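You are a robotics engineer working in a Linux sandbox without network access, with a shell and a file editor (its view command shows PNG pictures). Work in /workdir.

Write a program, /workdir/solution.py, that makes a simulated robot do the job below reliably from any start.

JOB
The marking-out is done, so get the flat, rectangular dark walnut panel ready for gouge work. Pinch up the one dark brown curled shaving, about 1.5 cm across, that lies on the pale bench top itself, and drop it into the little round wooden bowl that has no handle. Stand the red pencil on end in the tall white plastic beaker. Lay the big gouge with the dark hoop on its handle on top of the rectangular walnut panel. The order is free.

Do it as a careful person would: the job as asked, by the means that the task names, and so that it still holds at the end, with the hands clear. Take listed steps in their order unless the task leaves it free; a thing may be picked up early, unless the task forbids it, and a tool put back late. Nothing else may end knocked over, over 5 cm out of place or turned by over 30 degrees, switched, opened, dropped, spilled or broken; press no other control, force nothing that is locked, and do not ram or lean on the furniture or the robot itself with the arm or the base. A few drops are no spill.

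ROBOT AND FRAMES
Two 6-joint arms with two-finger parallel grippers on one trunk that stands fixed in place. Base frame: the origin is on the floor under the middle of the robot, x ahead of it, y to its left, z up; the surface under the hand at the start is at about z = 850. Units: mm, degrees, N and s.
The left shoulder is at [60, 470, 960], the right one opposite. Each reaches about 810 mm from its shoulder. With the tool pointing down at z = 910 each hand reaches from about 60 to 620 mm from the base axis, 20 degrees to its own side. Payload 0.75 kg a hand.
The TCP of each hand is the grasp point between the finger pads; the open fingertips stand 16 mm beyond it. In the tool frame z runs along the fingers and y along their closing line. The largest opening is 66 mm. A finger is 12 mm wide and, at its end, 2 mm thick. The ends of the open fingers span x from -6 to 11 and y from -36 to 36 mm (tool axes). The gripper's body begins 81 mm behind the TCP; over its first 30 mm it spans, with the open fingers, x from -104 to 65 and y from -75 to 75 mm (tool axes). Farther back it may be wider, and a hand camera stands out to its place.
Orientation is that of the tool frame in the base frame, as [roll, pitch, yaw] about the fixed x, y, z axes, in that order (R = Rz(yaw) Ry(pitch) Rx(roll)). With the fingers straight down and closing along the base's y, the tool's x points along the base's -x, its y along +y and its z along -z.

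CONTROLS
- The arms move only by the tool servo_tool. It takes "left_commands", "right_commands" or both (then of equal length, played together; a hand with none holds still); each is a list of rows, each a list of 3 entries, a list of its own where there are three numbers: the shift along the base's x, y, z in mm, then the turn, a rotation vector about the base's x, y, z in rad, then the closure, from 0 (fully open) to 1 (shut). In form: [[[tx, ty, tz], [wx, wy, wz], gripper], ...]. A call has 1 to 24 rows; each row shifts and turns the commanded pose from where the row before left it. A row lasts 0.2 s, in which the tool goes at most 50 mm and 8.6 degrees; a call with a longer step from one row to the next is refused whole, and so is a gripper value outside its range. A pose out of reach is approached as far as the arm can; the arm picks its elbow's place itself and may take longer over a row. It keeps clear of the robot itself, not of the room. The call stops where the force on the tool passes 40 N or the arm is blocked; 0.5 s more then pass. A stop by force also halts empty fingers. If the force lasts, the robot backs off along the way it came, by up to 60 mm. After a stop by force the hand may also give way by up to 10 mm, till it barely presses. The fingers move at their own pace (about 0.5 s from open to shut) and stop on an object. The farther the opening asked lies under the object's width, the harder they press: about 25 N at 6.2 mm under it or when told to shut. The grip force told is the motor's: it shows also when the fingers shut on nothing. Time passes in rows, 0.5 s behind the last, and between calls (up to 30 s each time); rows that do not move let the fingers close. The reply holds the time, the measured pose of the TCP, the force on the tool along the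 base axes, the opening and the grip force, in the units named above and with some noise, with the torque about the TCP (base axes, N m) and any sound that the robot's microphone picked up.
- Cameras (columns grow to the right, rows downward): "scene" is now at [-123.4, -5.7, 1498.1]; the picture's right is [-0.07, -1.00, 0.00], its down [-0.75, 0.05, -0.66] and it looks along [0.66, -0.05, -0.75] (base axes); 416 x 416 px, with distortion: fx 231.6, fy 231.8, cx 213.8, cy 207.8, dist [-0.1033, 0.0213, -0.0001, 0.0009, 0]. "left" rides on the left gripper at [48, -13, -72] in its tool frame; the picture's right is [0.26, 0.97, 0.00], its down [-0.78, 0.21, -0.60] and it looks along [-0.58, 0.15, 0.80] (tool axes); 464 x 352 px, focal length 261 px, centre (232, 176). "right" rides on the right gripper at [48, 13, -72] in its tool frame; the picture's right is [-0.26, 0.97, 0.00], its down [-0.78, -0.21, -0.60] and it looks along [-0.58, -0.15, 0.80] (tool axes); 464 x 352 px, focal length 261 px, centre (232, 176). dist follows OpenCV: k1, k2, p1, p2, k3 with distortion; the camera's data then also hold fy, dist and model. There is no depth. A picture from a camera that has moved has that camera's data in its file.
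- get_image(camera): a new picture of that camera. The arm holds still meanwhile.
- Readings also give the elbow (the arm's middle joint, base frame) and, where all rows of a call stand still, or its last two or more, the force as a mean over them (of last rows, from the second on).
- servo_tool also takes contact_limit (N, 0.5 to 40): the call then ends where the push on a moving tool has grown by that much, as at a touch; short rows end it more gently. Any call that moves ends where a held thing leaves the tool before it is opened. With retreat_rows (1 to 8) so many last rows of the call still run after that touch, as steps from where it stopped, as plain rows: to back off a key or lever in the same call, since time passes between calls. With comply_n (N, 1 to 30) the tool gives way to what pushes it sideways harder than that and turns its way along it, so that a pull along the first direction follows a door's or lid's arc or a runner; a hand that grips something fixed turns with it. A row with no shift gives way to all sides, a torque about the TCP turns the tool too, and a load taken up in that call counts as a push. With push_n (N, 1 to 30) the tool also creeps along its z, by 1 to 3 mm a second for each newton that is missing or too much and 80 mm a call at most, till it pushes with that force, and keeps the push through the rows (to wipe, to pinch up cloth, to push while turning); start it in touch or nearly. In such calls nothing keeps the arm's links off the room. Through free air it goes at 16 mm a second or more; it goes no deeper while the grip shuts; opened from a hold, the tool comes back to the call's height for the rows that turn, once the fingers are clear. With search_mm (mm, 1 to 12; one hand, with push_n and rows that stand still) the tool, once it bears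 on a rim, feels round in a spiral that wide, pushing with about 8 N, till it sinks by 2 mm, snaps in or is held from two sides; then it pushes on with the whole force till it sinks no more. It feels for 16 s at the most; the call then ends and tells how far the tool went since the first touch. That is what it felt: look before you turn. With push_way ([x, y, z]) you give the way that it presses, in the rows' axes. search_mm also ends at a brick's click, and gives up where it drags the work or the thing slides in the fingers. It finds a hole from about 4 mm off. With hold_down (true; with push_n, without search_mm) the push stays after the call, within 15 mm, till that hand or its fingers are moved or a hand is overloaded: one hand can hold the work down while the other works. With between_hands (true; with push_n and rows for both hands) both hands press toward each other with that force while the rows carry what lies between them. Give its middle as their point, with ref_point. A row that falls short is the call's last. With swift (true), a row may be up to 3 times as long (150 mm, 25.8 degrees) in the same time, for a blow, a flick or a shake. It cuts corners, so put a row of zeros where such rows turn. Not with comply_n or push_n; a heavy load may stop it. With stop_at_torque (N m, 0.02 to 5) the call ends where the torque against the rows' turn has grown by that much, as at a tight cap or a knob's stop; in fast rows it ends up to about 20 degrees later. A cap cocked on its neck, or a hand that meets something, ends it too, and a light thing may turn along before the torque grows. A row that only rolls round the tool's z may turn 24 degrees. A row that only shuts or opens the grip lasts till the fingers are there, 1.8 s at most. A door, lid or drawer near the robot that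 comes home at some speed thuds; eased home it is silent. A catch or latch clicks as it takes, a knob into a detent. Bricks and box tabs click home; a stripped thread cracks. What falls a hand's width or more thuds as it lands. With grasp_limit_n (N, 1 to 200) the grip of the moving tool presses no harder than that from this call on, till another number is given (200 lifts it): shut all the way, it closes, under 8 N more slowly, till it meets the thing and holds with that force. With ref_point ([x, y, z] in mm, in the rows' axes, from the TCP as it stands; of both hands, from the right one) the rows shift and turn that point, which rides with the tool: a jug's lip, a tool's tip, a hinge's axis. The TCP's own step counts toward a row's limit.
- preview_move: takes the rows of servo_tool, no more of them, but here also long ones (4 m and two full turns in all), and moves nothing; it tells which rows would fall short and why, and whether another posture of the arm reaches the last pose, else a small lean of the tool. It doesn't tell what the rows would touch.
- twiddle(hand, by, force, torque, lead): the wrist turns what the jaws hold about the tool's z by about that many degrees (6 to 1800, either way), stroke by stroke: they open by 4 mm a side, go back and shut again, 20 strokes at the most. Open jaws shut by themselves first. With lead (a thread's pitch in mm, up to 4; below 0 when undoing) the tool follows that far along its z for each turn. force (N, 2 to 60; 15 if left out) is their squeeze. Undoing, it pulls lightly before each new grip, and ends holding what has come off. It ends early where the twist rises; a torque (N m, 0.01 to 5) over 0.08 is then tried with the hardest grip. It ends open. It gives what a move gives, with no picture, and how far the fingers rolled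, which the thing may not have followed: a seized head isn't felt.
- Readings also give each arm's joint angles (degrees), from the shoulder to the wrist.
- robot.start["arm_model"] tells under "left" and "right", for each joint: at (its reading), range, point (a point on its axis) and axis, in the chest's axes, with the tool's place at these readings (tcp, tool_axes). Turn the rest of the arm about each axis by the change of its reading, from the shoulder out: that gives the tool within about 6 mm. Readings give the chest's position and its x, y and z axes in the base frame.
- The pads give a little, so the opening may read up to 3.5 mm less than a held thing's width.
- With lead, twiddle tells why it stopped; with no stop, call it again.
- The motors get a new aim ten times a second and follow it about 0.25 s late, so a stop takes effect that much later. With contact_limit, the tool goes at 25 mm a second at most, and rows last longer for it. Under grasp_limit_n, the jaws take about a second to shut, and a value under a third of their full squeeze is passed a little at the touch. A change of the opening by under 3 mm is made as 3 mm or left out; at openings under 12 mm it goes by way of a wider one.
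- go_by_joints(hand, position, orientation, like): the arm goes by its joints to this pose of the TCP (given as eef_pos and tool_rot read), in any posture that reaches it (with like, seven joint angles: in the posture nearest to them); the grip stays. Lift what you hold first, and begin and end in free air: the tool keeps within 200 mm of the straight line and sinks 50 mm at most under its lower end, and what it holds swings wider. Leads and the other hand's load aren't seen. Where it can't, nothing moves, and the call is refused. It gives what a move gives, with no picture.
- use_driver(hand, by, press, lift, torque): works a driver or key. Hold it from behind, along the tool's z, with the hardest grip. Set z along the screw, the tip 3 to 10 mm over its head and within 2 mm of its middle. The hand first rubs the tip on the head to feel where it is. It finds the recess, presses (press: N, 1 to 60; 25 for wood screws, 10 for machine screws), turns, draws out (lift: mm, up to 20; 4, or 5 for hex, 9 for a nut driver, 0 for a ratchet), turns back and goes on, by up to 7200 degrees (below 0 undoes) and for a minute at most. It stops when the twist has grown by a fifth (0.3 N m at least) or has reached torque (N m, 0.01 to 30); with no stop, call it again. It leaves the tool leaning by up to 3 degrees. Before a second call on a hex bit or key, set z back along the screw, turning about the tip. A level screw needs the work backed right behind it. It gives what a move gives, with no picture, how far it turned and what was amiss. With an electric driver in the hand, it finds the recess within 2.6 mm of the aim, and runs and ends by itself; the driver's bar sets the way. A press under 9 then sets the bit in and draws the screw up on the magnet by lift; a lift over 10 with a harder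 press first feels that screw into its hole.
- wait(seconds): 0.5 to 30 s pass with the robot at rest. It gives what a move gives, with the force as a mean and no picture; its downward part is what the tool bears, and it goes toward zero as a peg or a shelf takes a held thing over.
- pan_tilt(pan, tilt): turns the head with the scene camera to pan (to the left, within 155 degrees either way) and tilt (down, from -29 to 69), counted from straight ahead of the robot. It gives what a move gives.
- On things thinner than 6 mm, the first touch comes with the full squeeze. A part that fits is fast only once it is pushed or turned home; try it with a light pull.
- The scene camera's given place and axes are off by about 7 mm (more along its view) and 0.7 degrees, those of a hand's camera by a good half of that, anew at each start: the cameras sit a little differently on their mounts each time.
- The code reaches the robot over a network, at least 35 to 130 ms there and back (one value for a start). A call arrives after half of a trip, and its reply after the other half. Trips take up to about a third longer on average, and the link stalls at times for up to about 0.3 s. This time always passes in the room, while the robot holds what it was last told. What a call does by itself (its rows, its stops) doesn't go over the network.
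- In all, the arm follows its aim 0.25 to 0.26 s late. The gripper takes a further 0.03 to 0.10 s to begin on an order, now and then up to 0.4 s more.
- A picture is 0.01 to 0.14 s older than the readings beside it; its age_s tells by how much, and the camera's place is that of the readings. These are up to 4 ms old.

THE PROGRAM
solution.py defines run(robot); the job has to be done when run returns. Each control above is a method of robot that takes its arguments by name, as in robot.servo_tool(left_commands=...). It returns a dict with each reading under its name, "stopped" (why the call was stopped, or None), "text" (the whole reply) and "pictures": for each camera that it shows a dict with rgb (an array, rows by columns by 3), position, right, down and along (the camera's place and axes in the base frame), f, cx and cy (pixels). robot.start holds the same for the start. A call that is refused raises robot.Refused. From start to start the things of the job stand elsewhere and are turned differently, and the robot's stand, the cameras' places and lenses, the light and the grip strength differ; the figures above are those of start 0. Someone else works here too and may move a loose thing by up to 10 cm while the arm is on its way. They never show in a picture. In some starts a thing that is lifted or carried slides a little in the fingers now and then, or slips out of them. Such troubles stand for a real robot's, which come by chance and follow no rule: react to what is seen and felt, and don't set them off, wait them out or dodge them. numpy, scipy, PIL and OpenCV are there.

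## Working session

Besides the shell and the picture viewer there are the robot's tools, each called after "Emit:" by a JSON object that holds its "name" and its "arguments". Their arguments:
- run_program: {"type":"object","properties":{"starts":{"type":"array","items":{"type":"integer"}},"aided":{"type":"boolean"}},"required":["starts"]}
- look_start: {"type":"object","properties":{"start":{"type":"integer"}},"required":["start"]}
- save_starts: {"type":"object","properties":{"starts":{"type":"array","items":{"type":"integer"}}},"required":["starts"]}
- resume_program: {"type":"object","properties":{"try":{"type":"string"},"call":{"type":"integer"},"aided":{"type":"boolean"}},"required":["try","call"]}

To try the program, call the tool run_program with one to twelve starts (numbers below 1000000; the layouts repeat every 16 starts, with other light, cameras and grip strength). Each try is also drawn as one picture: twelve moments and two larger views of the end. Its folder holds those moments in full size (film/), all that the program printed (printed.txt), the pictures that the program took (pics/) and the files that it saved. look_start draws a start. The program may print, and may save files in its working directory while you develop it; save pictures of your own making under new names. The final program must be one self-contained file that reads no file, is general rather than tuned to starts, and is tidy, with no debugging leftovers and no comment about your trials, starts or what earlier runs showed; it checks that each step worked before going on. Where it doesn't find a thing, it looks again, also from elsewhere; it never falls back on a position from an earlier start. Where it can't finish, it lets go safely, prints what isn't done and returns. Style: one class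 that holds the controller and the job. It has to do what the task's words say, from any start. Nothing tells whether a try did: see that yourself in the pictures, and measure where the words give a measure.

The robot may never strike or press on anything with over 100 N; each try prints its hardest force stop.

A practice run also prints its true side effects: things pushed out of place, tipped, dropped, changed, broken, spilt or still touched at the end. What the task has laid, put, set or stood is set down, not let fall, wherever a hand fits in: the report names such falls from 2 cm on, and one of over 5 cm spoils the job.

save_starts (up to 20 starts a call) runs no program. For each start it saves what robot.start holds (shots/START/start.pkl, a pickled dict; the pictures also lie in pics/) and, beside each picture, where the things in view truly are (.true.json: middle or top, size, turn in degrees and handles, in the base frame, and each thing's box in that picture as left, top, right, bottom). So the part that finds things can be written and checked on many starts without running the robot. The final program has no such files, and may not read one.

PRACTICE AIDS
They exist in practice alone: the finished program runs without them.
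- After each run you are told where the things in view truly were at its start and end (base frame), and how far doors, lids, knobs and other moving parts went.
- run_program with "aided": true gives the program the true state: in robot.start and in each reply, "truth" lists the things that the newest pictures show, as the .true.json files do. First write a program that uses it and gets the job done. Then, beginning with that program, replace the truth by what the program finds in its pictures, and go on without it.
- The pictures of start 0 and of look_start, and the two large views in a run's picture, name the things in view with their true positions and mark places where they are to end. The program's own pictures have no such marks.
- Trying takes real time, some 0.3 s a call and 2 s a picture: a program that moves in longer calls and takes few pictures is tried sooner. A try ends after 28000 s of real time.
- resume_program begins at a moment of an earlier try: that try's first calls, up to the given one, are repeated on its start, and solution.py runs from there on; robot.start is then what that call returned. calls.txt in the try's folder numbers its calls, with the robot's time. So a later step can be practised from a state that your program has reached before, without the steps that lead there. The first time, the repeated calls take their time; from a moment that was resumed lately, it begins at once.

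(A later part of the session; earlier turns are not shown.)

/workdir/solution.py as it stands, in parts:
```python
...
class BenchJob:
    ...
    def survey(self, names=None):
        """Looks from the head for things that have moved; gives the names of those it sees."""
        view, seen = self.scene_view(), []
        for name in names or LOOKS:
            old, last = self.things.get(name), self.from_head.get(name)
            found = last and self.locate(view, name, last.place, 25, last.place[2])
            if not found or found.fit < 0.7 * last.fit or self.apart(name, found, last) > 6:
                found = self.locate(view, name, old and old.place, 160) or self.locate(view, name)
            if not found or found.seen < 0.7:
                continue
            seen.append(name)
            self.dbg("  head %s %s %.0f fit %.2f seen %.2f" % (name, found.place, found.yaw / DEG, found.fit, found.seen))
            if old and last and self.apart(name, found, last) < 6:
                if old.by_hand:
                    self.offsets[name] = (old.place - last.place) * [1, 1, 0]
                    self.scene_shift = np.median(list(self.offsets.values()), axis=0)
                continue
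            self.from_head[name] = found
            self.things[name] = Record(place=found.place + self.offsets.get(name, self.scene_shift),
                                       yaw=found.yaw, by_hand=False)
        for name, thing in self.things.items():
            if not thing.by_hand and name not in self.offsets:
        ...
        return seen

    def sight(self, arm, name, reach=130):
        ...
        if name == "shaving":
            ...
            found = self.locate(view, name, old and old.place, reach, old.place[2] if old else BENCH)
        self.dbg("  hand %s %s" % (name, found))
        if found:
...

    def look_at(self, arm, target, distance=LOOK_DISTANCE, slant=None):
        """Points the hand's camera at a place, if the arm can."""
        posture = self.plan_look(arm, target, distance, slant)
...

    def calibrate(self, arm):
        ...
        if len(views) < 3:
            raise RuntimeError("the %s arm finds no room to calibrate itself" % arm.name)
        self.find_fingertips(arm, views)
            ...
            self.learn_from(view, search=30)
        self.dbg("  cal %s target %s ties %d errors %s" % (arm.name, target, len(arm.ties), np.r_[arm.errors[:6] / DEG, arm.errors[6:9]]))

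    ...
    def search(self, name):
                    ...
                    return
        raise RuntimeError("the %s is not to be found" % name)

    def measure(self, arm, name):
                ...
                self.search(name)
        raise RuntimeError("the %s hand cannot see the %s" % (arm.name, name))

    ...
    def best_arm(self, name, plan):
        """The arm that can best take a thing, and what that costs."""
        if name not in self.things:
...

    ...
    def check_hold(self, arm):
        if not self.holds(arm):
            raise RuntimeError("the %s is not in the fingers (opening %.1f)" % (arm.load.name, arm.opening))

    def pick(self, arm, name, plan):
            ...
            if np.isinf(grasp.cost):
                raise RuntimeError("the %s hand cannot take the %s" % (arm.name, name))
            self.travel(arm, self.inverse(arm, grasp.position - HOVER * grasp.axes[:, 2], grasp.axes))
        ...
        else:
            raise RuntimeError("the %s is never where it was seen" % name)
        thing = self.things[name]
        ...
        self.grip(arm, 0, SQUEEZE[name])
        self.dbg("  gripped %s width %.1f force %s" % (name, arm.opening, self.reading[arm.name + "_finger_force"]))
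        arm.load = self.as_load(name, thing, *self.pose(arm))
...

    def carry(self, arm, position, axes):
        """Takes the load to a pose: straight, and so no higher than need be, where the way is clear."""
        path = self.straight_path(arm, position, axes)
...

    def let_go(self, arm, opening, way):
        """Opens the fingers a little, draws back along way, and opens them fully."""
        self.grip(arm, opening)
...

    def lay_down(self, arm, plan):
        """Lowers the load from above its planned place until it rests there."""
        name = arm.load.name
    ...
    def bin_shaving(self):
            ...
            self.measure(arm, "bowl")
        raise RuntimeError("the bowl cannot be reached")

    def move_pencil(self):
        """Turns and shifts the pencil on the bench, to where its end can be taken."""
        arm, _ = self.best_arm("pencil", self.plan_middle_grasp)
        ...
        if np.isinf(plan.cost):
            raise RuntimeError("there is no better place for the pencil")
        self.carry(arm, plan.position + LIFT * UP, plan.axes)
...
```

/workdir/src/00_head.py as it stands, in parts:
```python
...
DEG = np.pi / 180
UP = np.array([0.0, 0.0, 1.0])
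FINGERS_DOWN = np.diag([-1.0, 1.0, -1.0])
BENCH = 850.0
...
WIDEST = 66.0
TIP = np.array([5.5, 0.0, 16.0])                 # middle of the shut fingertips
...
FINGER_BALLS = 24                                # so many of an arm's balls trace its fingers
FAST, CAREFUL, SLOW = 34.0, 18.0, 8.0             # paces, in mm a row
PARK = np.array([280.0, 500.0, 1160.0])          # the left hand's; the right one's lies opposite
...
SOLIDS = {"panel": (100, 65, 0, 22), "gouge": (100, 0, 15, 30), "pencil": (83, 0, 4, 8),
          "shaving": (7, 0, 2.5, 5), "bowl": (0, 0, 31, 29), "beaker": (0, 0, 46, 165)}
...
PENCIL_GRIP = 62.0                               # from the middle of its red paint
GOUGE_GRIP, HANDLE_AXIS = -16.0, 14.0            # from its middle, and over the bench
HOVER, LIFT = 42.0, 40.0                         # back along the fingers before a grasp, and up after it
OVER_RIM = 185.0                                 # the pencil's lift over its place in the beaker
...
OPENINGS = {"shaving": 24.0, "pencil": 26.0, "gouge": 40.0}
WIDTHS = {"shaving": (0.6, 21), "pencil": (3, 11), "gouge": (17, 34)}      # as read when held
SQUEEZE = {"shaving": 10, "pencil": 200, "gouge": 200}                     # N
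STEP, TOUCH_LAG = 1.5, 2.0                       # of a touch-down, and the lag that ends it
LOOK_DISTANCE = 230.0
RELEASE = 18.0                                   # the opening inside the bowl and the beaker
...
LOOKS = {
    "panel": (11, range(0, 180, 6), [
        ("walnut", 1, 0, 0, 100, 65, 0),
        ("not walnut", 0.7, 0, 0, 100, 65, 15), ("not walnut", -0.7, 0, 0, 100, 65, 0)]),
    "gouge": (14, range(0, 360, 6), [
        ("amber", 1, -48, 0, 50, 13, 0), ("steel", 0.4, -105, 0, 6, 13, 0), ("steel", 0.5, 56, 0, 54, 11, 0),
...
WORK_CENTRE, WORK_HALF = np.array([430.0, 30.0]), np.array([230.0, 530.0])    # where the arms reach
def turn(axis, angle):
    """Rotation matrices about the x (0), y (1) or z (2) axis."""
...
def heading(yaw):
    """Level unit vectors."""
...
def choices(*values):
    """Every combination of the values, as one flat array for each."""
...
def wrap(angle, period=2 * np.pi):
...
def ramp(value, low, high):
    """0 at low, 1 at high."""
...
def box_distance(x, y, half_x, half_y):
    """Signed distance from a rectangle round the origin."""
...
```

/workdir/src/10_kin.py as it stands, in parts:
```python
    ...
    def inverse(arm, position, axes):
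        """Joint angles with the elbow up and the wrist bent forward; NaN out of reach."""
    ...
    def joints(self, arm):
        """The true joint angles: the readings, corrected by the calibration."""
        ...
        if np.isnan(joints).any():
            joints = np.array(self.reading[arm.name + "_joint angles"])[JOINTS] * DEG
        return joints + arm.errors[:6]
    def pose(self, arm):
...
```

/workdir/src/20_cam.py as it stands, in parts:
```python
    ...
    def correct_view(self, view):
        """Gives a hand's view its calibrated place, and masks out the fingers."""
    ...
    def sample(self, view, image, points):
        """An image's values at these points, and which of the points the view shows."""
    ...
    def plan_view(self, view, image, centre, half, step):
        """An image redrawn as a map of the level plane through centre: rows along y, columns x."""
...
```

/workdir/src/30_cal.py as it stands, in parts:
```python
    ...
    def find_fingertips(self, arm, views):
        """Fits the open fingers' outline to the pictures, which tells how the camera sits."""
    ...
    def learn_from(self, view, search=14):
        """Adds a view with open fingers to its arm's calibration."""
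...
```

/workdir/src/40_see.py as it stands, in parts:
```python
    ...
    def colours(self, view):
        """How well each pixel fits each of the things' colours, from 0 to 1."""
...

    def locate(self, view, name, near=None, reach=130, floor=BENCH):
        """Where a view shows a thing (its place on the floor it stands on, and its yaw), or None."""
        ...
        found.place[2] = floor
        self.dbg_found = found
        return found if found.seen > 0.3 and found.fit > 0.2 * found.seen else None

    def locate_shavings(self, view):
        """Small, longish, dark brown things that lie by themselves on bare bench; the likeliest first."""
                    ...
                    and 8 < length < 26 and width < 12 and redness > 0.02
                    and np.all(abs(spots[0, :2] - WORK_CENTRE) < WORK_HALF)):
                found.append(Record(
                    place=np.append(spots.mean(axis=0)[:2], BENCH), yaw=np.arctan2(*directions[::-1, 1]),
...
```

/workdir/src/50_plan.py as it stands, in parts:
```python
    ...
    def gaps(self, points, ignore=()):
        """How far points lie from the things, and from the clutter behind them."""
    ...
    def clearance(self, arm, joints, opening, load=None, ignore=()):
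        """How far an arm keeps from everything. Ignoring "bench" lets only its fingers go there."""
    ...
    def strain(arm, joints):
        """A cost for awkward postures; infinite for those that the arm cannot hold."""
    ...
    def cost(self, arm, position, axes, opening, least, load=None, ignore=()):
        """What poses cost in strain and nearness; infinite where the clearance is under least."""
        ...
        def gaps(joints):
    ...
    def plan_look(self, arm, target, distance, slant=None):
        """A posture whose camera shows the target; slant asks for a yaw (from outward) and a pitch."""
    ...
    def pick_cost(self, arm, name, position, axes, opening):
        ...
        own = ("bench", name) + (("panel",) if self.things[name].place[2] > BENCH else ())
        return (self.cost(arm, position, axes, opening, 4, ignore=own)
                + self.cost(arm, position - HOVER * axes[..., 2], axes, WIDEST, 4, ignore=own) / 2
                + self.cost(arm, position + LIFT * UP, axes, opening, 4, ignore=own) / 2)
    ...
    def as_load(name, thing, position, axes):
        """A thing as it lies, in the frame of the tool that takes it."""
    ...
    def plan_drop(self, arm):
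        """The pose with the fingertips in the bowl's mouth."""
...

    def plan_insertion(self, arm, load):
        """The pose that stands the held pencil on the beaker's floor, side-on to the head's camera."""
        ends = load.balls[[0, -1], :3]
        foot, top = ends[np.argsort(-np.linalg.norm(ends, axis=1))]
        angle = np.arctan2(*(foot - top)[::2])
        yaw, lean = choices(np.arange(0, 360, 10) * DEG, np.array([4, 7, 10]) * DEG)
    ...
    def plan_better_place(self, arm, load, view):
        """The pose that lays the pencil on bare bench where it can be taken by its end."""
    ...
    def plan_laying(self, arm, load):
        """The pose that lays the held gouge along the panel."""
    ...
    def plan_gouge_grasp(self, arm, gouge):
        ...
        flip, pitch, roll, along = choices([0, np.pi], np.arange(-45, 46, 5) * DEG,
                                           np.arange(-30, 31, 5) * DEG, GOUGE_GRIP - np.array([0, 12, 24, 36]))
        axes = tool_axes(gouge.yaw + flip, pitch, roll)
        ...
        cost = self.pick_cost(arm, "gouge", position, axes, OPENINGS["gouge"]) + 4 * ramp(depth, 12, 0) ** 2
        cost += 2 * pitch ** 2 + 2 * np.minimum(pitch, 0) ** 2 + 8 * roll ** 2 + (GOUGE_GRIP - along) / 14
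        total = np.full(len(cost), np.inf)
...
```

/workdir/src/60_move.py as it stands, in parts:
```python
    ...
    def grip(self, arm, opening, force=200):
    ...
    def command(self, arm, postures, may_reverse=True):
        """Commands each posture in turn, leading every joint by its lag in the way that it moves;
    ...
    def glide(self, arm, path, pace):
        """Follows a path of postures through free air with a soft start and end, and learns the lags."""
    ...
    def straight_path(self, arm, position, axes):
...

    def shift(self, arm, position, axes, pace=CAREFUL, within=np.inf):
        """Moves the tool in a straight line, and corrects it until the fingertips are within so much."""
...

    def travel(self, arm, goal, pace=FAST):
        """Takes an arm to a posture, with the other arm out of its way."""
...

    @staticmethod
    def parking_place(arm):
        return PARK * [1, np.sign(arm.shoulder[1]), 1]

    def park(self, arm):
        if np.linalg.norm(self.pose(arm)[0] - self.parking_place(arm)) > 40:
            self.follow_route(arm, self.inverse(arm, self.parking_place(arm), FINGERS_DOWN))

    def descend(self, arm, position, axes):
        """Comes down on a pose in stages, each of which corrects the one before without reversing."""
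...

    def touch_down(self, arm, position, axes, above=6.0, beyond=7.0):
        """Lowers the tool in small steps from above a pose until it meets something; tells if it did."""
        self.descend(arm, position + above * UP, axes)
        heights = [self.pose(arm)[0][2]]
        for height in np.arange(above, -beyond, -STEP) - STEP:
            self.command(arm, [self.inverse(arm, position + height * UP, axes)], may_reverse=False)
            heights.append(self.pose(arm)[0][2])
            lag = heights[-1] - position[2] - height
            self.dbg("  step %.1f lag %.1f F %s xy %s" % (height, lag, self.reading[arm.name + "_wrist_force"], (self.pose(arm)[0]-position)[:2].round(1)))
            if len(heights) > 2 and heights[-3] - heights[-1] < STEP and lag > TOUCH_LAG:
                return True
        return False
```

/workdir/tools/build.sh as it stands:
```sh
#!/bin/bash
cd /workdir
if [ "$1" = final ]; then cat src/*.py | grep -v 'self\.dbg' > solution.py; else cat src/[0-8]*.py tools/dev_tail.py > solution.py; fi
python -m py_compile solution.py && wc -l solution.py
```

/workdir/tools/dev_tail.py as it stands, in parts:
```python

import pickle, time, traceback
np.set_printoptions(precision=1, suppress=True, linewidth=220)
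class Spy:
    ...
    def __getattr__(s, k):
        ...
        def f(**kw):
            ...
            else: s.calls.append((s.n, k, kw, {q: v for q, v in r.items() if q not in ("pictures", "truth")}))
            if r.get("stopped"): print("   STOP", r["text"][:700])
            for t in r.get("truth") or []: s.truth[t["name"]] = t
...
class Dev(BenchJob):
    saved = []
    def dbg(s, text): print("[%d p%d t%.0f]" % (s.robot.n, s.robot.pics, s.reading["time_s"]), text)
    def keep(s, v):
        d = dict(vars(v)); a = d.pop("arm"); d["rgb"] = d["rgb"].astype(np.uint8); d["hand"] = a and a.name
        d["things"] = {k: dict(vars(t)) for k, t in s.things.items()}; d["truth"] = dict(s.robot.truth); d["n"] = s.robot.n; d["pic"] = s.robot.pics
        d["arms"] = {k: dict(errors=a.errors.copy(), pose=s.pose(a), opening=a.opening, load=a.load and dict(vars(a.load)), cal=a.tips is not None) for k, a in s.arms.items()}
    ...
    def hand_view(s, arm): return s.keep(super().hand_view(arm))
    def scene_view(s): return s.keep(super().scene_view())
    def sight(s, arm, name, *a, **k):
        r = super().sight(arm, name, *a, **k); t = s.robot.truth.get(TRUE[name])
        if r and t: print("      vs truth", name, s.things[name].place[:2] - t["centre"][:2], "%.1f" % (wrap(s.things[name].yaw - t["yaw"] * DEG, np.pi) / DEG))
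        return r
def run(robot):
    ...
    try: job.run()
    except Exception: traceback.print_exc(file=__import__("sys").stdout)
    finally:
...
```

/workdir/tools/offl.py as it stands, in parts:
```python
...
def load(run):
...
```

View /workdir/viz/m.png

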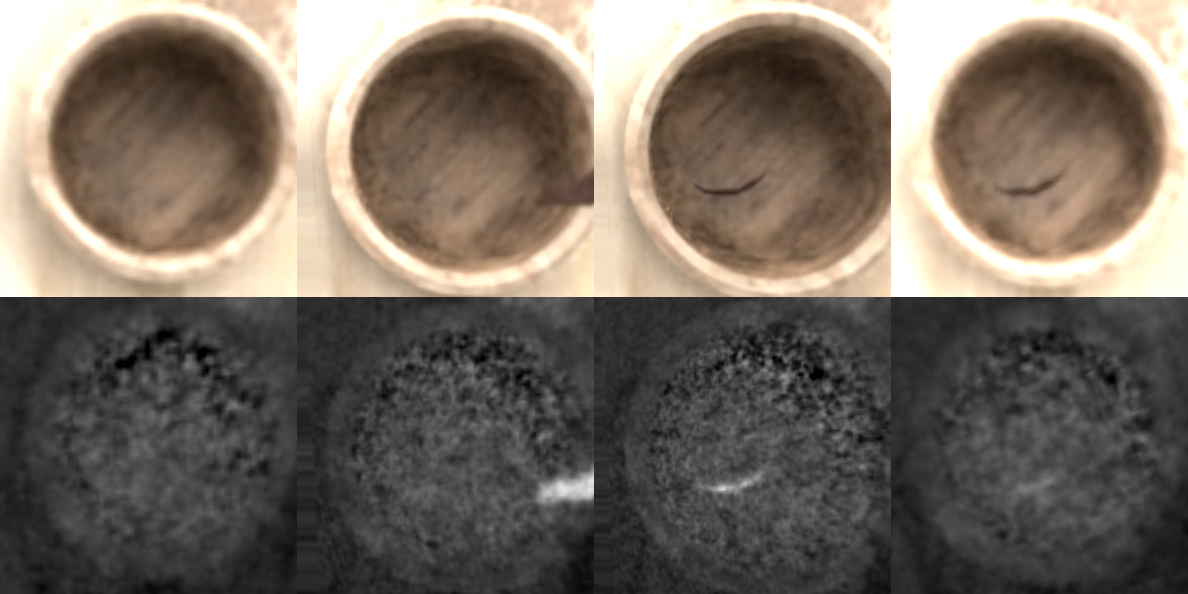

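```bash
cd /workdir; python - <<'EOF'
def sub(f,a,b,n=1):
    s=open(f).read(); assert a in s,(f,a); open(f,'w').write(s.replace(a,b) if n==0 else s.replace(a,b,n))
# motion
s=open('src/60_move.py').read(); i=s.index("    def descend")
s=s[:i]+'''    def touch_down(self, arm, position, axes, above=6.0, beyond=7.0):
        """Lowers the tool in small steps from above a pose until it meets something; tells if it did."""
        for _ in range(3):
            self.shift(arm, position + (above + 12) * UP, axes, SLOW)
            if self.shift(arm, position + above * UP, axes, CREEP) < 3.5:
                break
        levels = [self.pose(arm)[0][2] - position[2]]
        for level in np.arange(above, -beyond, -STEP) - STEP:
            self.command(arm, [self.inverse(arm, position + level * UP, axes)], may_reverse=False)
            levels.append(self.pose(arm)[0][2] - position[2])
            self.dbg("  step %.1f at %.1f F %s xy %s" % (level, levels[-1], self.reading[arm.name + "_wrist_force"], (self.pose(arm)[0]-position)[:2].round(1)))
            stalled = len(levels) > 2 and levels[-3] - levels[-1] < STEP
            if stalled and levels[-1] - level > TOUCH_LAG * (1 + ramp(levels[-1], 1, 5)):
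                return True
        return False

'''
a=s.index("    def shift"); b=s.index("    def travel")
s=s[:a]+'''    def shift(self, arm, position, axes, pace=CAREFUL):
        """Moves the tool in a straight line; gives by how much the fingertips miss their place."""
        self.glide(arm, self.straight_path(arm, position, axes), pace)
        here, turned = self.pose(arm)
        self.dbg("  shift miss %s" % (position - here + (axes - turned) @ TIP))
        return np.linalg.norm(position - here + (axes - turned) @ TIP)

'''+s[b:]
open('src/60_move.py','w').write(s)
sub('src/00_head.py','FAST, CAREFUL, SLOW = 34.0, 18.0, 8.0             #','FAST, CAREFUL, SLOW, CREEP = 34.0, 20.0, 8.0, 2.5    #')
sub('src/00_head.py','GOUGE_GRIP, HANDLE_AXIS = -16.0, 14.0            # from its middle, and over the bench','GOUGE_GRIP, GOUGE_BALANCE = -28.0, -15.0         # from its middle toward its edge\nHANDLE_AXIS = 14.0')
sub('src/00_head.py','HOVER, LIFT = 42.0, 40.0 ','HOVER, LIFT = 42.0, 55.0 ')
sub('src/00_head.py','"shaving": 10,','"shaving": 15,')
sub('src/00_head.py','LOOK_DISTANCE = 230.0','LOOK_DISTANCE, CLOSE_LOOK = 230.0, 150.0\nATTEMPTS = 6')
sub('src/50_plan.py','GOUGE_GRIP - np.array([0, 12, 24, 36]))','GOUGE_GRIP - np.arange(-24, 61, 12))')
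sub('src/50_plan.py','(GOUGE_GRIP - along) / 14','abs(GOUGE_GRIP - along) / 12')
sub('src/50_plan.py','''        return (self.cost(arm, position, axes, opening, 4, ignore=own)
''','''        return (self.cost(arm, position, axes, opening, -2 if name == "gouge" else 3, ignore=own)
''')
# seeing
sub('src/40_see.py','''        self.dbg_found = found
        return found if found.seen > 0.3 and found.fit > 0.2 * found.seen else None
''','''        self.dbg_found = found
        return found if found.seen > least_seen and found.fit > 0.22 * found.seen else None
''')
sub('src/40_see.py','reach=130, floor=BENCH):','reach=130, floor=BENCH, least_seen=0.6):')
sub('src/40_see.py','''                    and np.all(abs(spots[0, :2] - WORK_CENTRE) < WORK_HALF)):''','''                    and np.all(abs(spots[0, :2] - WORK_CENTRE) < WORK_HALF)
                    and self.gaps(spots, ("shaving",)).min() > 4):''')
open('src/40_see.py','a').write('''    def shows_shaving_in_bowl(self, view):
        """Whether a dark streak lies on the bowl's floor."""
        step, centre = 0.4, self.things["bowl"].place + 7 * UP
        light, shown, points = self.plan_view(view, self.tones(view)[..., 0], centre, 32, step)
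        streak = cv2.morphologyEx(light, cv2.MORPH_BLACKHAT, cv2.getStructuringElement(cv2.MORPH_ELLIPSE, (21, 21)))
        streak *= shown & (np.linalg.norm(points - centre, axis=-1) < 21)
        self.dbg("  bowl streak %s" % [round((streak > t).sum() * step ** 2, 1) for t in (0.15, 0.2, 0.25, 0.3, 0.4)])
        return (streak > 0.27).sum() * step ** 2 > 4

    def shows_pencil_in_beaker(self, view):
        """Whether something red shows within the beaker's rim."""
        centre = self.things["beaker"].place + SOLIDS["beaker"][3] * UP
        tones, shown, points = self.plan_view(view, self.tones(view), centre, 44, 1.0)
        inside = shown & (np.linalg.norm(points - centre, axis=-1) < 41)
        redness = tones[..., 1] - np.median(tones[inside, 1])
        self.dbg("  beaker red %s" % [int((redness[inside] > t).sum()) for t in (0.1, 0.15, 0.2, 0.3, 0.4)])
        return (redness[inside] > 0.2).sum() > 25

    def locate_held_pencil(self, view, arm):
        """The held pencil's balls in the tool frame as the head's view shows them, or None."""
        foot, top = self.pencil_ends(arm.load)
        way = (foot - top) / np.linalg.norm(foot - top)
        pinch = top + way * ((TIP - top) @ way)
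        swing, slide, aside = choices(np.arange(-70, 71, 1.5) * DEG, np.arange(-24, 25, 3), np.arange(-8, 9, 2))
        ways = turn(1, swing) @ way
        middles = pinch + (np.linalg.norm((foot + top) / 2 - pinch) + slide)[:, None] * ways
        along = np.linspace(-64, 84, 38)
        points = (middles + aside[:, None] * np.cross(ways, [0, 1, 0]))[:, None] + along[:, None] * ways[:, None]
        position, axes = self.pose(arm)
        offset = self.offsets.get("beaker", self.scene_shift)
        red, shown = self.sample(view, self.colours(view)["red"], position - offset + points @ axes.T)
        fit = np.where(along < 67, red - 0.4, -red * 0.6) * shown
        fit = fit.sum(axis=1) / (0.6 * (along < 67).sum()) - abs(slide) / 1000
        best = fit.argmax()
        self.dbg("  held pencil fit %.2f swing %.1f slide %.0f aside %.0f" % (fit[best], swing[best] / DEG, slide[best], aside[best]))
        if fit[best] < 0.2:
            return None
        half = SOLIDS["pencil"][0]
        return middles[best] + np.linspace(-half, half, len(arm.load.balls))[:, None] * ways[best]

''')
sub('src/50_plan.py','''        ends = load.balls[[0, -1], :3]
        foot, top = ends[np.argsort(-np.linalg.norm(ends, axis=1))]
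''','''        foot, top = self.pencil_ends(load)
''')
sub('src/50_plan.py','''    def plan_insertion''','''    @staticmethod
    def pencil_ends(load):
        """The held pencil's ends in the tool frame, the one that is farther from the fingers first."""
        return sorted(load.balls[[0, -1], :3], key=lambda end: -np.linalg.norm(end))

    def plan_insertion''')
EOF
cat > src/70_world.py <<'EOF'
    # ------------------------------------------------------------------ keeping track of things

    @staticmethod
    def apart(name, one, other):
        """How far a thing has shifted and turned between two sightings, as a length."""
        spin = wrap(one.yaw - other.yaw, 2 * np.pi if name == "gouge" else np.pi)
        return np.linalg.norm((one.place - other.place)[:2]) + abs(spin) * SOLIDS[name][0] / 2

    def survey(self, names):
        """Looks from the head whether these things have moved; gives the names of those it sees."""
        view, seen = self.scene_view(), []
        for name in names:
            old, last = self.things.get(name), self.from_head.get(name)
            offset = self.offsets.get(name, self.scene_shift)
            found = (self.locate(view, name, old.place - offset, 150, old.place[2], least_seen=0.45) if old
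                     else self.locate(view, name))
            self.dbg("  head %s %s" % (name, self.dbg_found))
            if not found:
                continue
            seen.append(name)
            still = old and self.locate(view, name, old.place - offset, 3, old.place[2], least_seen=0.3)
            if last and self.apart(name, found, last) < 5:
                if old.by_hand and found.seen > 0.8:
                    self.offsets[name] = (old.place - found.place) * [1, 1, 0]
                    self.scene_shift = np.median(list(self.offsets.values()), axis=0)
            elif not still or still.fit < found.fit - 0.05:
                self.dbg("  NEW PLACE %s" % name)
                self.things[name] = Record(place=found.place + offset, yaw=found.yaw, by_hand=False)
            self.from_head[name] = found
        for name, thing in self.things.items():
            if not thing.by_hand and name not in self.offsets:
                thing.place = self.from_head[name].place + self.scene_shift
        return seen

    def over_panel(self, points):
        """How far inside the panel's edge these points lie, seen from above."""
        panel = self.things["panel"]
        x, y, _ = np.moveaxis((points - panel.place) @ turn(2, panel.yaw), -1, 0)
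        return -box_distance(x, y, *SOLIDS["panel"][:2])

    def floor_under(self, gouge):
        """The height of the handle's underside, for a gouge that may lie partly on the panel."""
        along = np.linspace(-110, 110, 45)
        borne = along[self.over_panel(gouge.place + along[:, None] * heading(gouge.yaw)) > 0]
        if not len(borne):
            return BENCH
        edge = np.clip(GOUGE_BALANCE, borne[0], borne[-1])
        low_end = 110 * np.sign(GOUGE_BALANCE - edge)
        return BENCH + SOLIDS["panel"][3] * ((low_end - GOUGE_GRIP) / (low_end - edge) if low_end else 1)

    def sight(self, arm, name, reach=130, least_seen=0.6):
        """Takes a picture from the hand and notes where it shows a thing; gives the view if it does."""
        view, old = self.hand_view(arm), self.things.get(name)
        if name == "shaving":
            near = [s for s in self.locate_shavings(view) if not old or self.apart(name, s, old) < reach]
            found = near[0] if near else None
        else:
            near, floor = (old.place, old.place[2]) if old else (None, BENCH)
            found = self.locate(view, name, near, reach, floor, least_seen)
        if found and name == "gouge" and "panel" in self.things and abs(self.floor_under(found) - floor) > 3:
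            found = self.locate(view, name, found.place, 25, self.floor_under(found), least_seen)
        self.dbg("  hand %s %s" % (name, found or (name != "shaving" and ("NOT", self.dbg_found))))
        if found:
            self.things[name] = Record(place=found.place, yaw=found.yaw, by_hand=True)
        return found and view

    def look_at(self, arm, target, distance=LOOK_DISTANCE, slant=None):
        """Points the hand's camera at a place, if the arm can."""
        posture = self.plan_look(arm, target, distance, slant)
        if posture is not None:
            self.travel(arm, posture)
        return posture is not None

    def calibrate(self, arm):
        """Learns an arm's errors from views of a free part of the bench from several sides."""
        if arm.tips is not None:
            return
        target = np.array([400, 0.8 * arm.shoulder[1], BENCH])
        spots = target + np.column_stack(choices([0, -40, 40], np.arange(-350, 351, 50), [0]))
        target = spots[np.argmax(np.minimum(self.gaps(spots), 110) - 0.15 * np.linalg.norm(spots - target, axis=1))]
        views = []
        for slant in ((0, 15), (70, 15), (0, -20), (-70, 15)):
            if self.look_at(arm, target, slant=slant):
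                views.append(self.hand_view(arm))
        if len(views) < 3:
            raise RuntimeError("the %s arm finds no room to calibrate itself" % arm.name)
        self.find_fingertips(arm, views)
        for view in views:
            self.correct_view(view)
            self.learn_from(view, search=30)
        self.dbg("  cal %s target %s ties %d errors %s" % (arm.name, target, len(arm.ties), np.r_[arm.errors[:6] / DEG, arm.errors[6:9]]))

    def nearest_arm(self, place):
        return min(self.arms.values(), key=lambda arm: np.linalg.norm(place - arm.shoulder))

    def search(self, name):
        """Looks for a thing afresh: from the head, then all over the bench with the hands' cameras."""
        old = self.things.pop(name, None)
        self.from_head.pop(name, None)
        for arm in self.arms.values():
            self.park(arm)
        if name in LOOKS and self.survey([name]):
            if not old or self.apart(name, self.things[name], old) > 30:
                return
            del self.things[name], self.from_head[name]
        landmarks = [self.things[key].place for key in ("bowl", "panel") if key in self.things]
        first = old.place if old else np.mean(landmarks or [np.append(WORK_CENTRE, BENCH)], axis=0)
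        spots = np.column_stack(choices([330, 500], np.arange(-420, 421, 140), [BENCH]))
        spots = [first] + sorted(spots, key=lambda spot: np.linalg.norm(spot - first))
        for slant, spot in product(((0, 15), (60, 15)), spots):
            arm = self.nearest_arm(spot)
            self.calibrate(arm)
            if self.look_at(arm, spot + SOLIDS[name][3] * UP, slant=slant) and self.sight(arm, name):
                return
        raise RuntimeError("the %s is not to be found" % name)

    def find(self, name):
        """Where a thing is, as far as is known."""
        if name not in self.things:
            self.search(name)
        return self.things[name]

    def measure(self, arm, name, distance=LOOK_DISTANCE):
        """Finds a thing exactly with this hand's camera; gives a view that looks right at it."""
        self.calibrate(arm)
        for attempt in range(5):
            aimed = self.find(name)
            view = self.look_at(arm, aimed.place + SOLIDS[name][3] * UP, distance) and self.sight(arm, name)
            if not view:
                self.search(name)
            elif attempt == 4 or np.linalg.norm(self.things[name].place - aimed.place) < 35:
                return view
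        raise RuntimeError("the %s hand cannot see the %s" % (arm.name, name))

EOF
cat > src/80_job.py <<'EOF'
    # ------------------------------------------------------------------ handling things

    def best_arm(self, name, plan):
        """The arm that can best take a thing, and what that costs."""
        costs = {key: plan(arm, self.find(name)).cost for key, arm in self.arms.items()}
        if np.isinf(min(costs.values())):
            return self.nearest_arm(self.find(name).place), np.inf
        return self.arms[min(costs, key=costs.get)], min(costs.values())

    @staticmethod
    def holds(arm):
        low, high = WIDTHS[arm.load.name]
        return arm.closure == 1 and low < arm.opening < high

    def check_hold(self, arm):
        if not self.holds(arm):
            raise RuntimeError("the %s is not in the fingers" % arm.load.name)

    def pick(self, arm, name, plan):
        """Hovers over a thing until it is seen to lie where it was expected, then takes it and lifts it."""
        for _ in range(4):
            planned = self.things[name]
            grasp = plan(arm, planned)
            if np.isinf(grasp.cost):
                raise RuntimeError("the %s hand cannot take the %s" % (arm.name, name))
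            self.travel(arm, self.inverse(arm, grasp.position - HOVER * grasp.axes[:, 2], grasp.axes))
            if self.sight(arm, name, 20, least_seen=0.25) and self.apart(name, self.things[name], planned) < 14:
                break
            self.measure(arm, name)
        else:
            raise RuntimeError("the %s is never where it was seen" % name)
        thing = self.things[name]
        spin = turn(2, wrap(thing.yaw - planned.yaw, np.pi))
        position, axes = thing.place + spin @ (grasp.position - planned.place), spin @ grasp.axes
        self.grip(arm, OPENINGS[name])
        to_panel_top = BENCH + SOLIDS["panel"][3] - thing.place[2] if thing.place[2] > BENCH else 0
        self.touch_down(arm, position, axes, above=6 + max(to_panel_top, 0))
        self.grip(arm, 0, SQUEEZE[name])
        self.dbg("  gripped %s width %.1f force %s" % (name, arm.opening, self.reading[arm.name + "_finger_force"]))
        arm.load = self.as_load(name, thing, *self.pose(arm))
        self.check_hold(arm)
        self.shift(arm, position + LIFT * UP, axes, SLOW)
        self.check_hold(arm)

    def carry(self, arm, position, axes):
        """Takes the load to a pose: straight, and so no higher than need be, where the way is clear."""
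        path = self.straight_path(arm, position, axes)
        if np.isfinite(self.strain(arm, path)).all() and self.clearance(arm, path, arm.opening, arm.load).min() > 12:
            self.glide(arm, path, CAREFUL)
        else:
            self.travel(arm, path[-1], CAREFUL)
        self.check_hold(arm)

    def let_go(self, arm, opening, way):
        """Opens the fingers a little, draws back along way, and opens them fully."""
        self.grip(arm, opening)
        arm.load = None
        position, axes = self.pose(arm)
        self.shift(arm, position + way, axes, SLOW)
        self.grip(arm, WIDEST)

    def lay_down(self, arm, plan):
        """Lowers the load from above its planned place until it rests there."""
        name = arm.load.name
        self.touch_down(arm, plan.position, plan.axes, above=10, beyond=12)
        self.check_hold(arm)
        self.things[name] = Record(place=plan.place, yaw=plan.yaw, by_hand=True)
        self.from_head.pop(name, None)
        self.let_go(arm, OPENINGS[name], -HOVER * plan.axes[:, 2])

    def put_back(self, arm):
        """Lays the load where it was taken."""
        thing = self.things[arm.load.name]
        axes = turn(2, thing.yaw) @ arm.load.axes
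        position = thing.place - axes @ arm.load.foot
        self.carry(arm, position + LIFT * UP, axes)
        self.lay_down(arm, Record(position=position, axes=axes, place=thing.place, yaw=thing.yaw))

    def recover(self, arm):
        """After a failed attempt: backs off, sets down whatever is held and takes the hand away."""
        position, axes = self.pose(arm)
        inside = "beaker" in self.things and self.clearance(arm, self.joints(arm), 0, arm.load, ("bench",)) < 0
        if inside or self.clearance(arm, self.joints(arm), arm.opening) < 20:
            self.shift(arm, position + (OVER_RIM if inside and arm.load and position[2] > BENCH + 120 else 35) * UP, axes, SLOW)
        if arm.load and self.holds(arm):
            self.put_back(arm)
        arm.load = None
        self.grip(arm, WIDEST)
        self.park(arm)

    # ------------------------------------------------------------------ the job

    def shaving_is_in_bowl(self):
        arm = self.nearest_arm(self.find("bowl").place)
        return self.shows_shaving_in_bowl(self.measure(arm, "bowl", CLOSE_LOOK))

    def put_shaving_in_bowl(self):
        arm, _ = self.best_arm("shaving", self.plan_shaving_grasp)
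        self.measure(arm, "shaving")
        self.survey(LOOKS)
        self.pick(arm, "shaving", self.plan_shaving_grasp)
        for _ in range(4):
            planned, drop = self.things["bowl"], self.plan_drop(arm)
            if np.isinf(drop.cost):
                break
            self.carry(arm, drop.position + 80 * UP, drop.axes)
            if self.sight(arm, "bowl") and self.apart("bowl", self.things["bowl"], planned) < 15:
                position = drop.position + self.things["bowl"].place - planned.place
                self.shift(arm, position + 20 * UP, drop.axes)
                self.shift(arm, position, drop.axes, CREEP)
                self.check_hold(arm)
                self.let_go(arm, RELEASE, LIFT * UP)
                del self.things["shaving"]
                return
            self.measure(arm, "bowl")
        raise RuntimeError("the bowl cannot be reached")

    def pencil_is_in_beaker(self):
        arm = self.nearest_arm(self.find("beaker").place)
        return self.shows_pencil_in_beaker(self.measure(arm, "beaker"))

    def move_pencil(self):
        """Turns and shifts the pencil on the bench, to where its end can be taken."""
        arm, _ = self.best_arm("pencil", self.plan_middle_grasp)
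        self.park(arm)
        view = self.scene_view()
        self.measure(arm, "pencil")
        self.pick(arm, "pencil", self.plan_middle_grasp)
        plan = self.plan_better_place(arm, arm.load, view)
        if np.isinf(plan.cost):
            raise RuntimeError("there is no better place for the pencil")
        self.carry(arm, plan.position + LIFT * UP, plan.axes)
        self.lay_down(arm, plan)

    def stand_pencil_in_beaker(self):
        self.measure(self.best_arm("pencil", self.plan_pencil_grasp)[0], "pencil")
        self.survey(LOOKS)
        if self.best_arm("pencil", self.plan_pencil_grasp)[1] > 6.5:
            self.move_pencil()
            self.measure(self.best_arm("pencil", self.plan_pencil_grasp)[0], "pencil")
        arm, _ = self.best_arm("pencil", self.plan_pencil_grasp)
        self.pick(arm, "pencil", self.plan_pencil_grasp)
        for _ in range(5):
            planned, plan = self.things["beaker"], self.plan_insertion(arm, arm.load)
            if np.isinf(plan.cost):
                break
            foot = self.pencil_ends(arm.load)[0]
            self.carry(arm, plan.position + OVER_RIM * UP, plan.axes)
            balls = self.locate_held_pencil(self.scene_view(), arm)
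            if balls is not None and np.linalg.norm(balls[-1] - foot) > 9:
                arm.load.balls[:, :3] = balls
            elif not self.survey(["beaker"]) or not self.things["beaker"].by_hand:
                self.measure(arm, "beaker")
            elif self.things["beaker"] is planned:
                self.shift(arm, plan.position + 60 * UP, plan.axes)
                self.touch_down(arm, plan.position, plan.axes, above=12, beyond=4)
                self.check_hold(arm)
                self.let_go(arm, RELEASE, LIFT * UP - 15 * plan.axes[:, 2])
                del self.things["pencil"]
                return
        raise RuntimeError("the pencil cannot be brought over the beaker")

    def gouge_is_on_panel(self):
        arm, _ = self.best_arm("gouge", self.plan_gouge_grasp)
        self.measure(arm, "panel")
        self.measure(arm, "gouge")
        gouge = self.things["gouge"]
        return self.over_panel(gouge.place + np.outer([-65, 0, 55], heading(gouge.yaw))).min() > 8

    def lay_gouge_on_panel(self):
        arm, _ = self.best_arm("gouge", self.plan_gouge_grasp)
        self.calibrate(arm)
        self.survey(["panel", "bowl", "beaker"])
        self.pick(arm, "gouge", self.plan_gouge_grasp)
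        for _ in range(4):
            planned, plan = self.things["panel"], self.plan_laying(arm, arm.load)
            if np.isinf(plan.cost):
                break
            self.carry(arm, plan.position + 35 * UP, plan.axes)
            self.survey(["panel"])
            self.dbg(self.hand_view(arm) and "")
            if self.apart("panel", self.things["panel"], planned) < 15:
                return self.lay_down(arm, plan)
        raise RuntimeError("the gouge cannot be brought over the panel")

    def attempt(self, is_done, do):
        """Does a step until it is seen to be done; tells whether it is."""
        for tried in range(ATTEMPTS + 1):
            try:
                self.dbg("== %s %d" % (do.__name__, tried))
                if is_done():
                    return True
                if tried < ATTEMPTS:
                    do()
            except RuntimeError as trouble:
                print("Trying again, since", trouble)
                for arm in self.arms.values():
                    self.recover(arm)
                self.survey(LOOKS)
        return False

    def set_up(self):
        """Takes the arms out of the head's view, to poses from which their commands are counted."""
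        for arm in self.arms.values():
            self.reading = self.robot.go_by_joints(
                hand=arm.name, position=self.parking_place(arm).tolist(), orientation=[180, 0, 180],
                like=self.reading[arm.name + "_joint angles"])
            arm.command = self.parking_place(arm), FINGERS_DOWN
        self.reading = self.robot.pan_tilt(pan=0, tilt=48)
        self.survey(LOOKS)

    def run(self):
        self.set_up()
        steps = {"the shaving is not in the bowl": (self.shaving_is_in_bowl, self.put_shaving_in_bowl),
                 "the pencil is not in the beaker": (self.pencil_is_in_beaker, self.stand_pencil_in_beaker),
                 "the gouge is not on the panel": (self.gouge_is_on_panel, self.lay_gouge_on_panel)}
        undone = [words for words, step in steps.items() if not self.attempt(*step)]
        for arm in self.arms.values():
            self.park(arm)
        print("Not done: " + "; ".join(undone) if undone else "All done.")
EOF
python - <<'EOF'
def sub(f,a,b,n=1):
    s=open(f).read(); assert a in s,(f,a); open(f,'w').write(s.replace(a,b) if n==0 else s.replace(a,b,n))
sub('tools/dev_tail.py','''    def dbg(s, text): print("[%d p%d t%.0f]" % (s.robot.n, s.robot.pics, s.reading["time_s"]), text)''','''    def dbg(s, text):
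        text = re.sub(r"np\\.float\\d+|namespace|array", "", text); text = re.sub(r"(\\.\\d\\d)\\d+", r"\\1", text)
        LOG.write("[%d p%d t%.0f] %s\\n" % (s.robot.n, s.robot.pics, s.reading["time_s"], text)); LOG.flush()''')
sub('tools/dev_tail.py','import pickle, time, traceback','import pickle, time, traceback, re, builtins\nLOG = open("log.txt", "w")\ndef print(*a): builtins.print(*a); builtins.print("PRINT", *a, file=LOG)')
sub('tools/dev_tail.py','print("   STOP", r["text"][:700])','LOG.write("   STOP %s\\n" % {q: v for q, v in r.items() if "force" in q or "width" in q or "pos" in q})')
sub('tools/dev_tail.py','''print("      vs truth", name, s.things[name].place[:2] - t["centre"][:2], "%.1f" % (wrap(s.things[name].yaw - t["yaw"] * DEG, np.pi) / DEG))''','''s.dbg("      vs truth %s %s %.1f z %s" % (name, s.things[name].place[:2] - t["centre"][:2], wrap(s.things[name].yaw - t["yaw"] * DEG, np.pi) / DEG, t["foot_top_z"]))''')
sub('tools/dev_tail.py','traceback.print_exc(file=__import__("sys").stdout)','print(traceback.format_exc())')
EOF
tools/build.sh
```

```text
1302 solution.py
```

Emit:
{"name": "run_program", "arguments": {"starts": [0,4,7], "aided": true}}

```text
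start 0: the program ran to its end; ended at 306 s after 125 calls; force stops 1, the hardest at 46 N; side effects: none; picture: runs/013_start0/film.png
truly, at the start (base frame, mm): small wooden bowl middle [542.0, 341.0, 864.0], turned -75.0 degrees; pencil middle [285.0, -53.0, 854.0], turned 75.0 degrees; white plastic beaker middle [315.0, -223.0, 933.0], turned -51.0 degrees; hooped carving gouge middle [522.0, 42.0, 863.0], turned -76.0 degrees; walnut panel middle [320.0, 197.0, 861.0], turned -144.0 degrees
truly, at the end (base frame, mm): small wooden bowl middle [542.0, 341.0, 864.0], turned -75.0 degrees; pencil middle [285.0, -53.0, 854.0], turned 75.0 degrees; white plastic beaker middle [315.0, -223.0, 933.0], turned -51.0 degrees; hooped carving gouge middle [522.0, 42.0, 863.0], turned -76.0 degrees; walnut panel middle [320.0, 197.0, 861.0], turned -144.0 degrees; one-hand bar clamp middle [631.0, -215.0, 789.0], turned 10.0 degrees; wood shaving middle [637.0, -287.0, 878.0], turned -80.0 degrees; clamp release lever middle [564.0, -227.0, 779.0], turned to -0.0 degrees (shut 0.0, open 18.0); sliding clamp jaw middle [596.0, -221.0, 770.0], slid to -0.5 (shut -88.0, open 85.0); clamp trigger middle [544.0, -230.0, 719.0], turned to -0.0 degrees (shut 0.0, open 18.0); wood shaving middle [764.0, -318.0, 879.0], turned -80.0 degrees; fan-shaped walnut board middle [795.0, -296.0, 889.0], turned -90.0 degrees; drill lead middle [863.0, -35.0, 918.0]; curved offcut middle [792.0, 60.0, 852.0], turned -90.0 degrees; whittled bird blank middle [800.0, 103.0, 864.0], turned -67.0 degrees
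truly, parts that move: sliding clamp jaw slides from -88 (shut) to 85 (open) mm: -0.5 at the start, -0.5 to -0.5 on the way, -0.5 at the end; vice handle turns from 0 (shut) to 6300 (open) degrees: 3734 at the start, 3734 to 3734 on the way, 3734 at the end; vice jaw slides from 0 (shut) to 70 (open) mm: 41.5 at the start, 41.5 to 41.5 on the way, 41.5 at the end; clamp release lever turns from 0 (shut) to 18 (open) degrees: -0 at the start, -0 to -0 on the way, -0 at the end; clamp trigger turns from 0 (shut) to 18 (open) degrees: -0 at the start, -0 to -0 on the way, -0 at the end
Trying again, since the right arm was stopped: stopped in row 15 (right hand): the force on the tool passed its limit at 46 N (the readings are from after the stop); the commanded pose is now the measured one
Trying again, since the right hand cannot see the bowl
Traceback (most recent call last):
  File "solution.py", line 1298, in run
    try: job.run()
         ~~~~~~~^^
  File "solution.py", line 1255, in run
    undone = [words for words, step in steps.items() if not self.attempt(*step)]
                                                            ~~~~~~~~~~~~^^^^^^^
  File "solution.py", line 1229, in attempt
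    if is_done():
       ~~~~~~~^^
  File "solution.py", line 1133, in shaving_is_in_bowl
    return self.shows_shaving_in_bowl(self.measure(arm, "bowl", CLOSE_LOOK))
                                      ~~~~~~~~~~~~^^^^^^^^^^^^^^^^^^^^^^^^^
  File "solution.py", line 1034, in measure
    self.search(name)
    ~~~~~~~~~~~^^^^^^
  File "solution.py", line 1017, in search
    if self.look_at(arm, spot + SOLIDS[name][3] * UP, slant=slant) and self.sight(arm, name):
                                                                       ~~~~~~~~~~^^^^^^^^^^^
  File "solution.py", line 1293, in sight
    r = super().sight(arm, name, *a, **k); t = s.robot.truth.get(TRUE[name])
  File "solution.py", line 963, in sight
    found = self.locate(view, name, near, reach, floor, least_seen)
  File "solution.py", line 462, in locate
    colours = self.colours(view)
  File "solution.py", line 424, in colours
    size = int(12 * view.focal[0] / np.linalg.norm(self.aim_point(view) - view.position)) * 2 + 3
           ~~~^^^^^^^^^^^^^^^^^^^^^^^^^^^^^^^^^^^^^^^^^^^^^^^^^^^^^^^^^^^^^^^^^^^^^^^^^^^
ValueError: cannot convert float NaN to integer

calls 125 pics 51 time 305.5 cpu 69

start 4: the program ran to its end; ended at 493 s after 221 calls; force stops 0; side effects: none; picture: runs/013_start4/film.png
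truly, at the start (base frame, mm): small wooden bowl middle [548.0, 317.0, 864.0], turned 45.0 degrees; pencil middle [347.0, -69.0, 854.0], turned 3.0 degrees; white plastic beaker middle [495.0, -273.0, 933.0], turned 151.0 degrees; hooped carving gouge middle [553.0, 107.0, 863.0], turned 86.0 degrees; walnut panel middle [367.0, 134.0, 861.0], turned -1.0 degrees
truly, at the end (base frame, mm): curled shaving middle [466.0, 225.0, 853.0], turned -141.0 degrees; small wooden bowl middle [548.0, 317.0, 864.0], turned 45.0 degrees; white plastic beaker middle [495.0, -273.0, 933.0], turned 152.0 degrees; hooped carving gouge middle [373.0, 132.0, 885.0], turned 1.0 degrees; walnut panel middle [367.0, 134.0, 861.0], turned -1.0 degrees
truly, parts that move: sliding clamp jaw slides from -88 (shut) to 85 (open) mm: -0.5 at the start, -0.5 to -0.5 on the way, -0.5 at the end; vice handle turns from 0 (shut) to 6300 (open) degrees: 3734 at the start, 3734 to 3734 on the way, 3734 at the end; clamp release lever turns from 0 (shut) to 18 (open) degrees: -0 at the start, -0 to -0 on the way, -0 at the end; vice jaw slides from 0 (shut) to 70 (open) mm: 41.5 at the start, 41.5 to 41.5 on the way, 41.5 at the end; clamp trigger turns from 0 (shut) to 18 (open) degrees: -0 at the start, -0 to -0 on the way, -0 at the end
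Trying again, since the left hand cannot see the shaving
Trying again, since the left arm was stopped: stopped in row 9 (left hand): the held thing left the tool; the commanded pose is now the measured one
All done.
calls 221 pics 62 time 493.1 cpu 108

start 7: the program ran to its end; ended at 265 s after 137 calls; force stops 0; side effects: none; picture: runs/013_start7/film.png
truly, at the start (base frame, mm): small wooden bowl middle [588.0, 324.0, 864.0], turned -31.0 degrees; pencil middle [331.0, 138.0, 854.0], turned -98.0 degrees; white plastic beaker middle [394.0, -136.0, 933.0], turned 20.0 degrees; hooped carving gouge middle [589.0, 133.0, 863.0], turned 75.0 degrees; walnut panel middle [431.0, 105.0, 861.0], turned 88.0 degrees
truly, at the end (base frame, mm): small wooden bowl middle [588.0, 324.0, 864.0], turned -31.0 degrees; white plastic beaker middle [394.0, -136.0, 933.0], turned 20.0 degrees; hooped carving gouge middle [414.0, 115.0, 886.0], turned 77.0 degrees; walnut panel middle [431.0, 105.0, 861.0], turned 88.0 degrees
truly, parts that move: clamp release lever turns from 0 (shut) to 18 (open) degrees: -0 at the start, -0 to -0 on the way, -0 at the end; sliding clamp jaw slides from -88 (shut) to 85 (open) mm: -0.5 at the start, -0.5 to -0.5 on the way, -0.5 at the end; clamp trigger turns from 0 (shut) to 18 (open) degrees: -0 at the start, -0 to -0 on the way, -0 at the end; vice handle turns from 0 (shut) to 6300 (open) degrees: 3734 at the start, 3734 to 3734 on the way, 3734 at the end; vice jaw slides from 0 (shut) to 70 (open) mm: 41.5 at the start, 41.5 to 41.5 on the way, 41.5 at the end
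All done.
calls 137 pics 36 time 265.0 cpu 37
```

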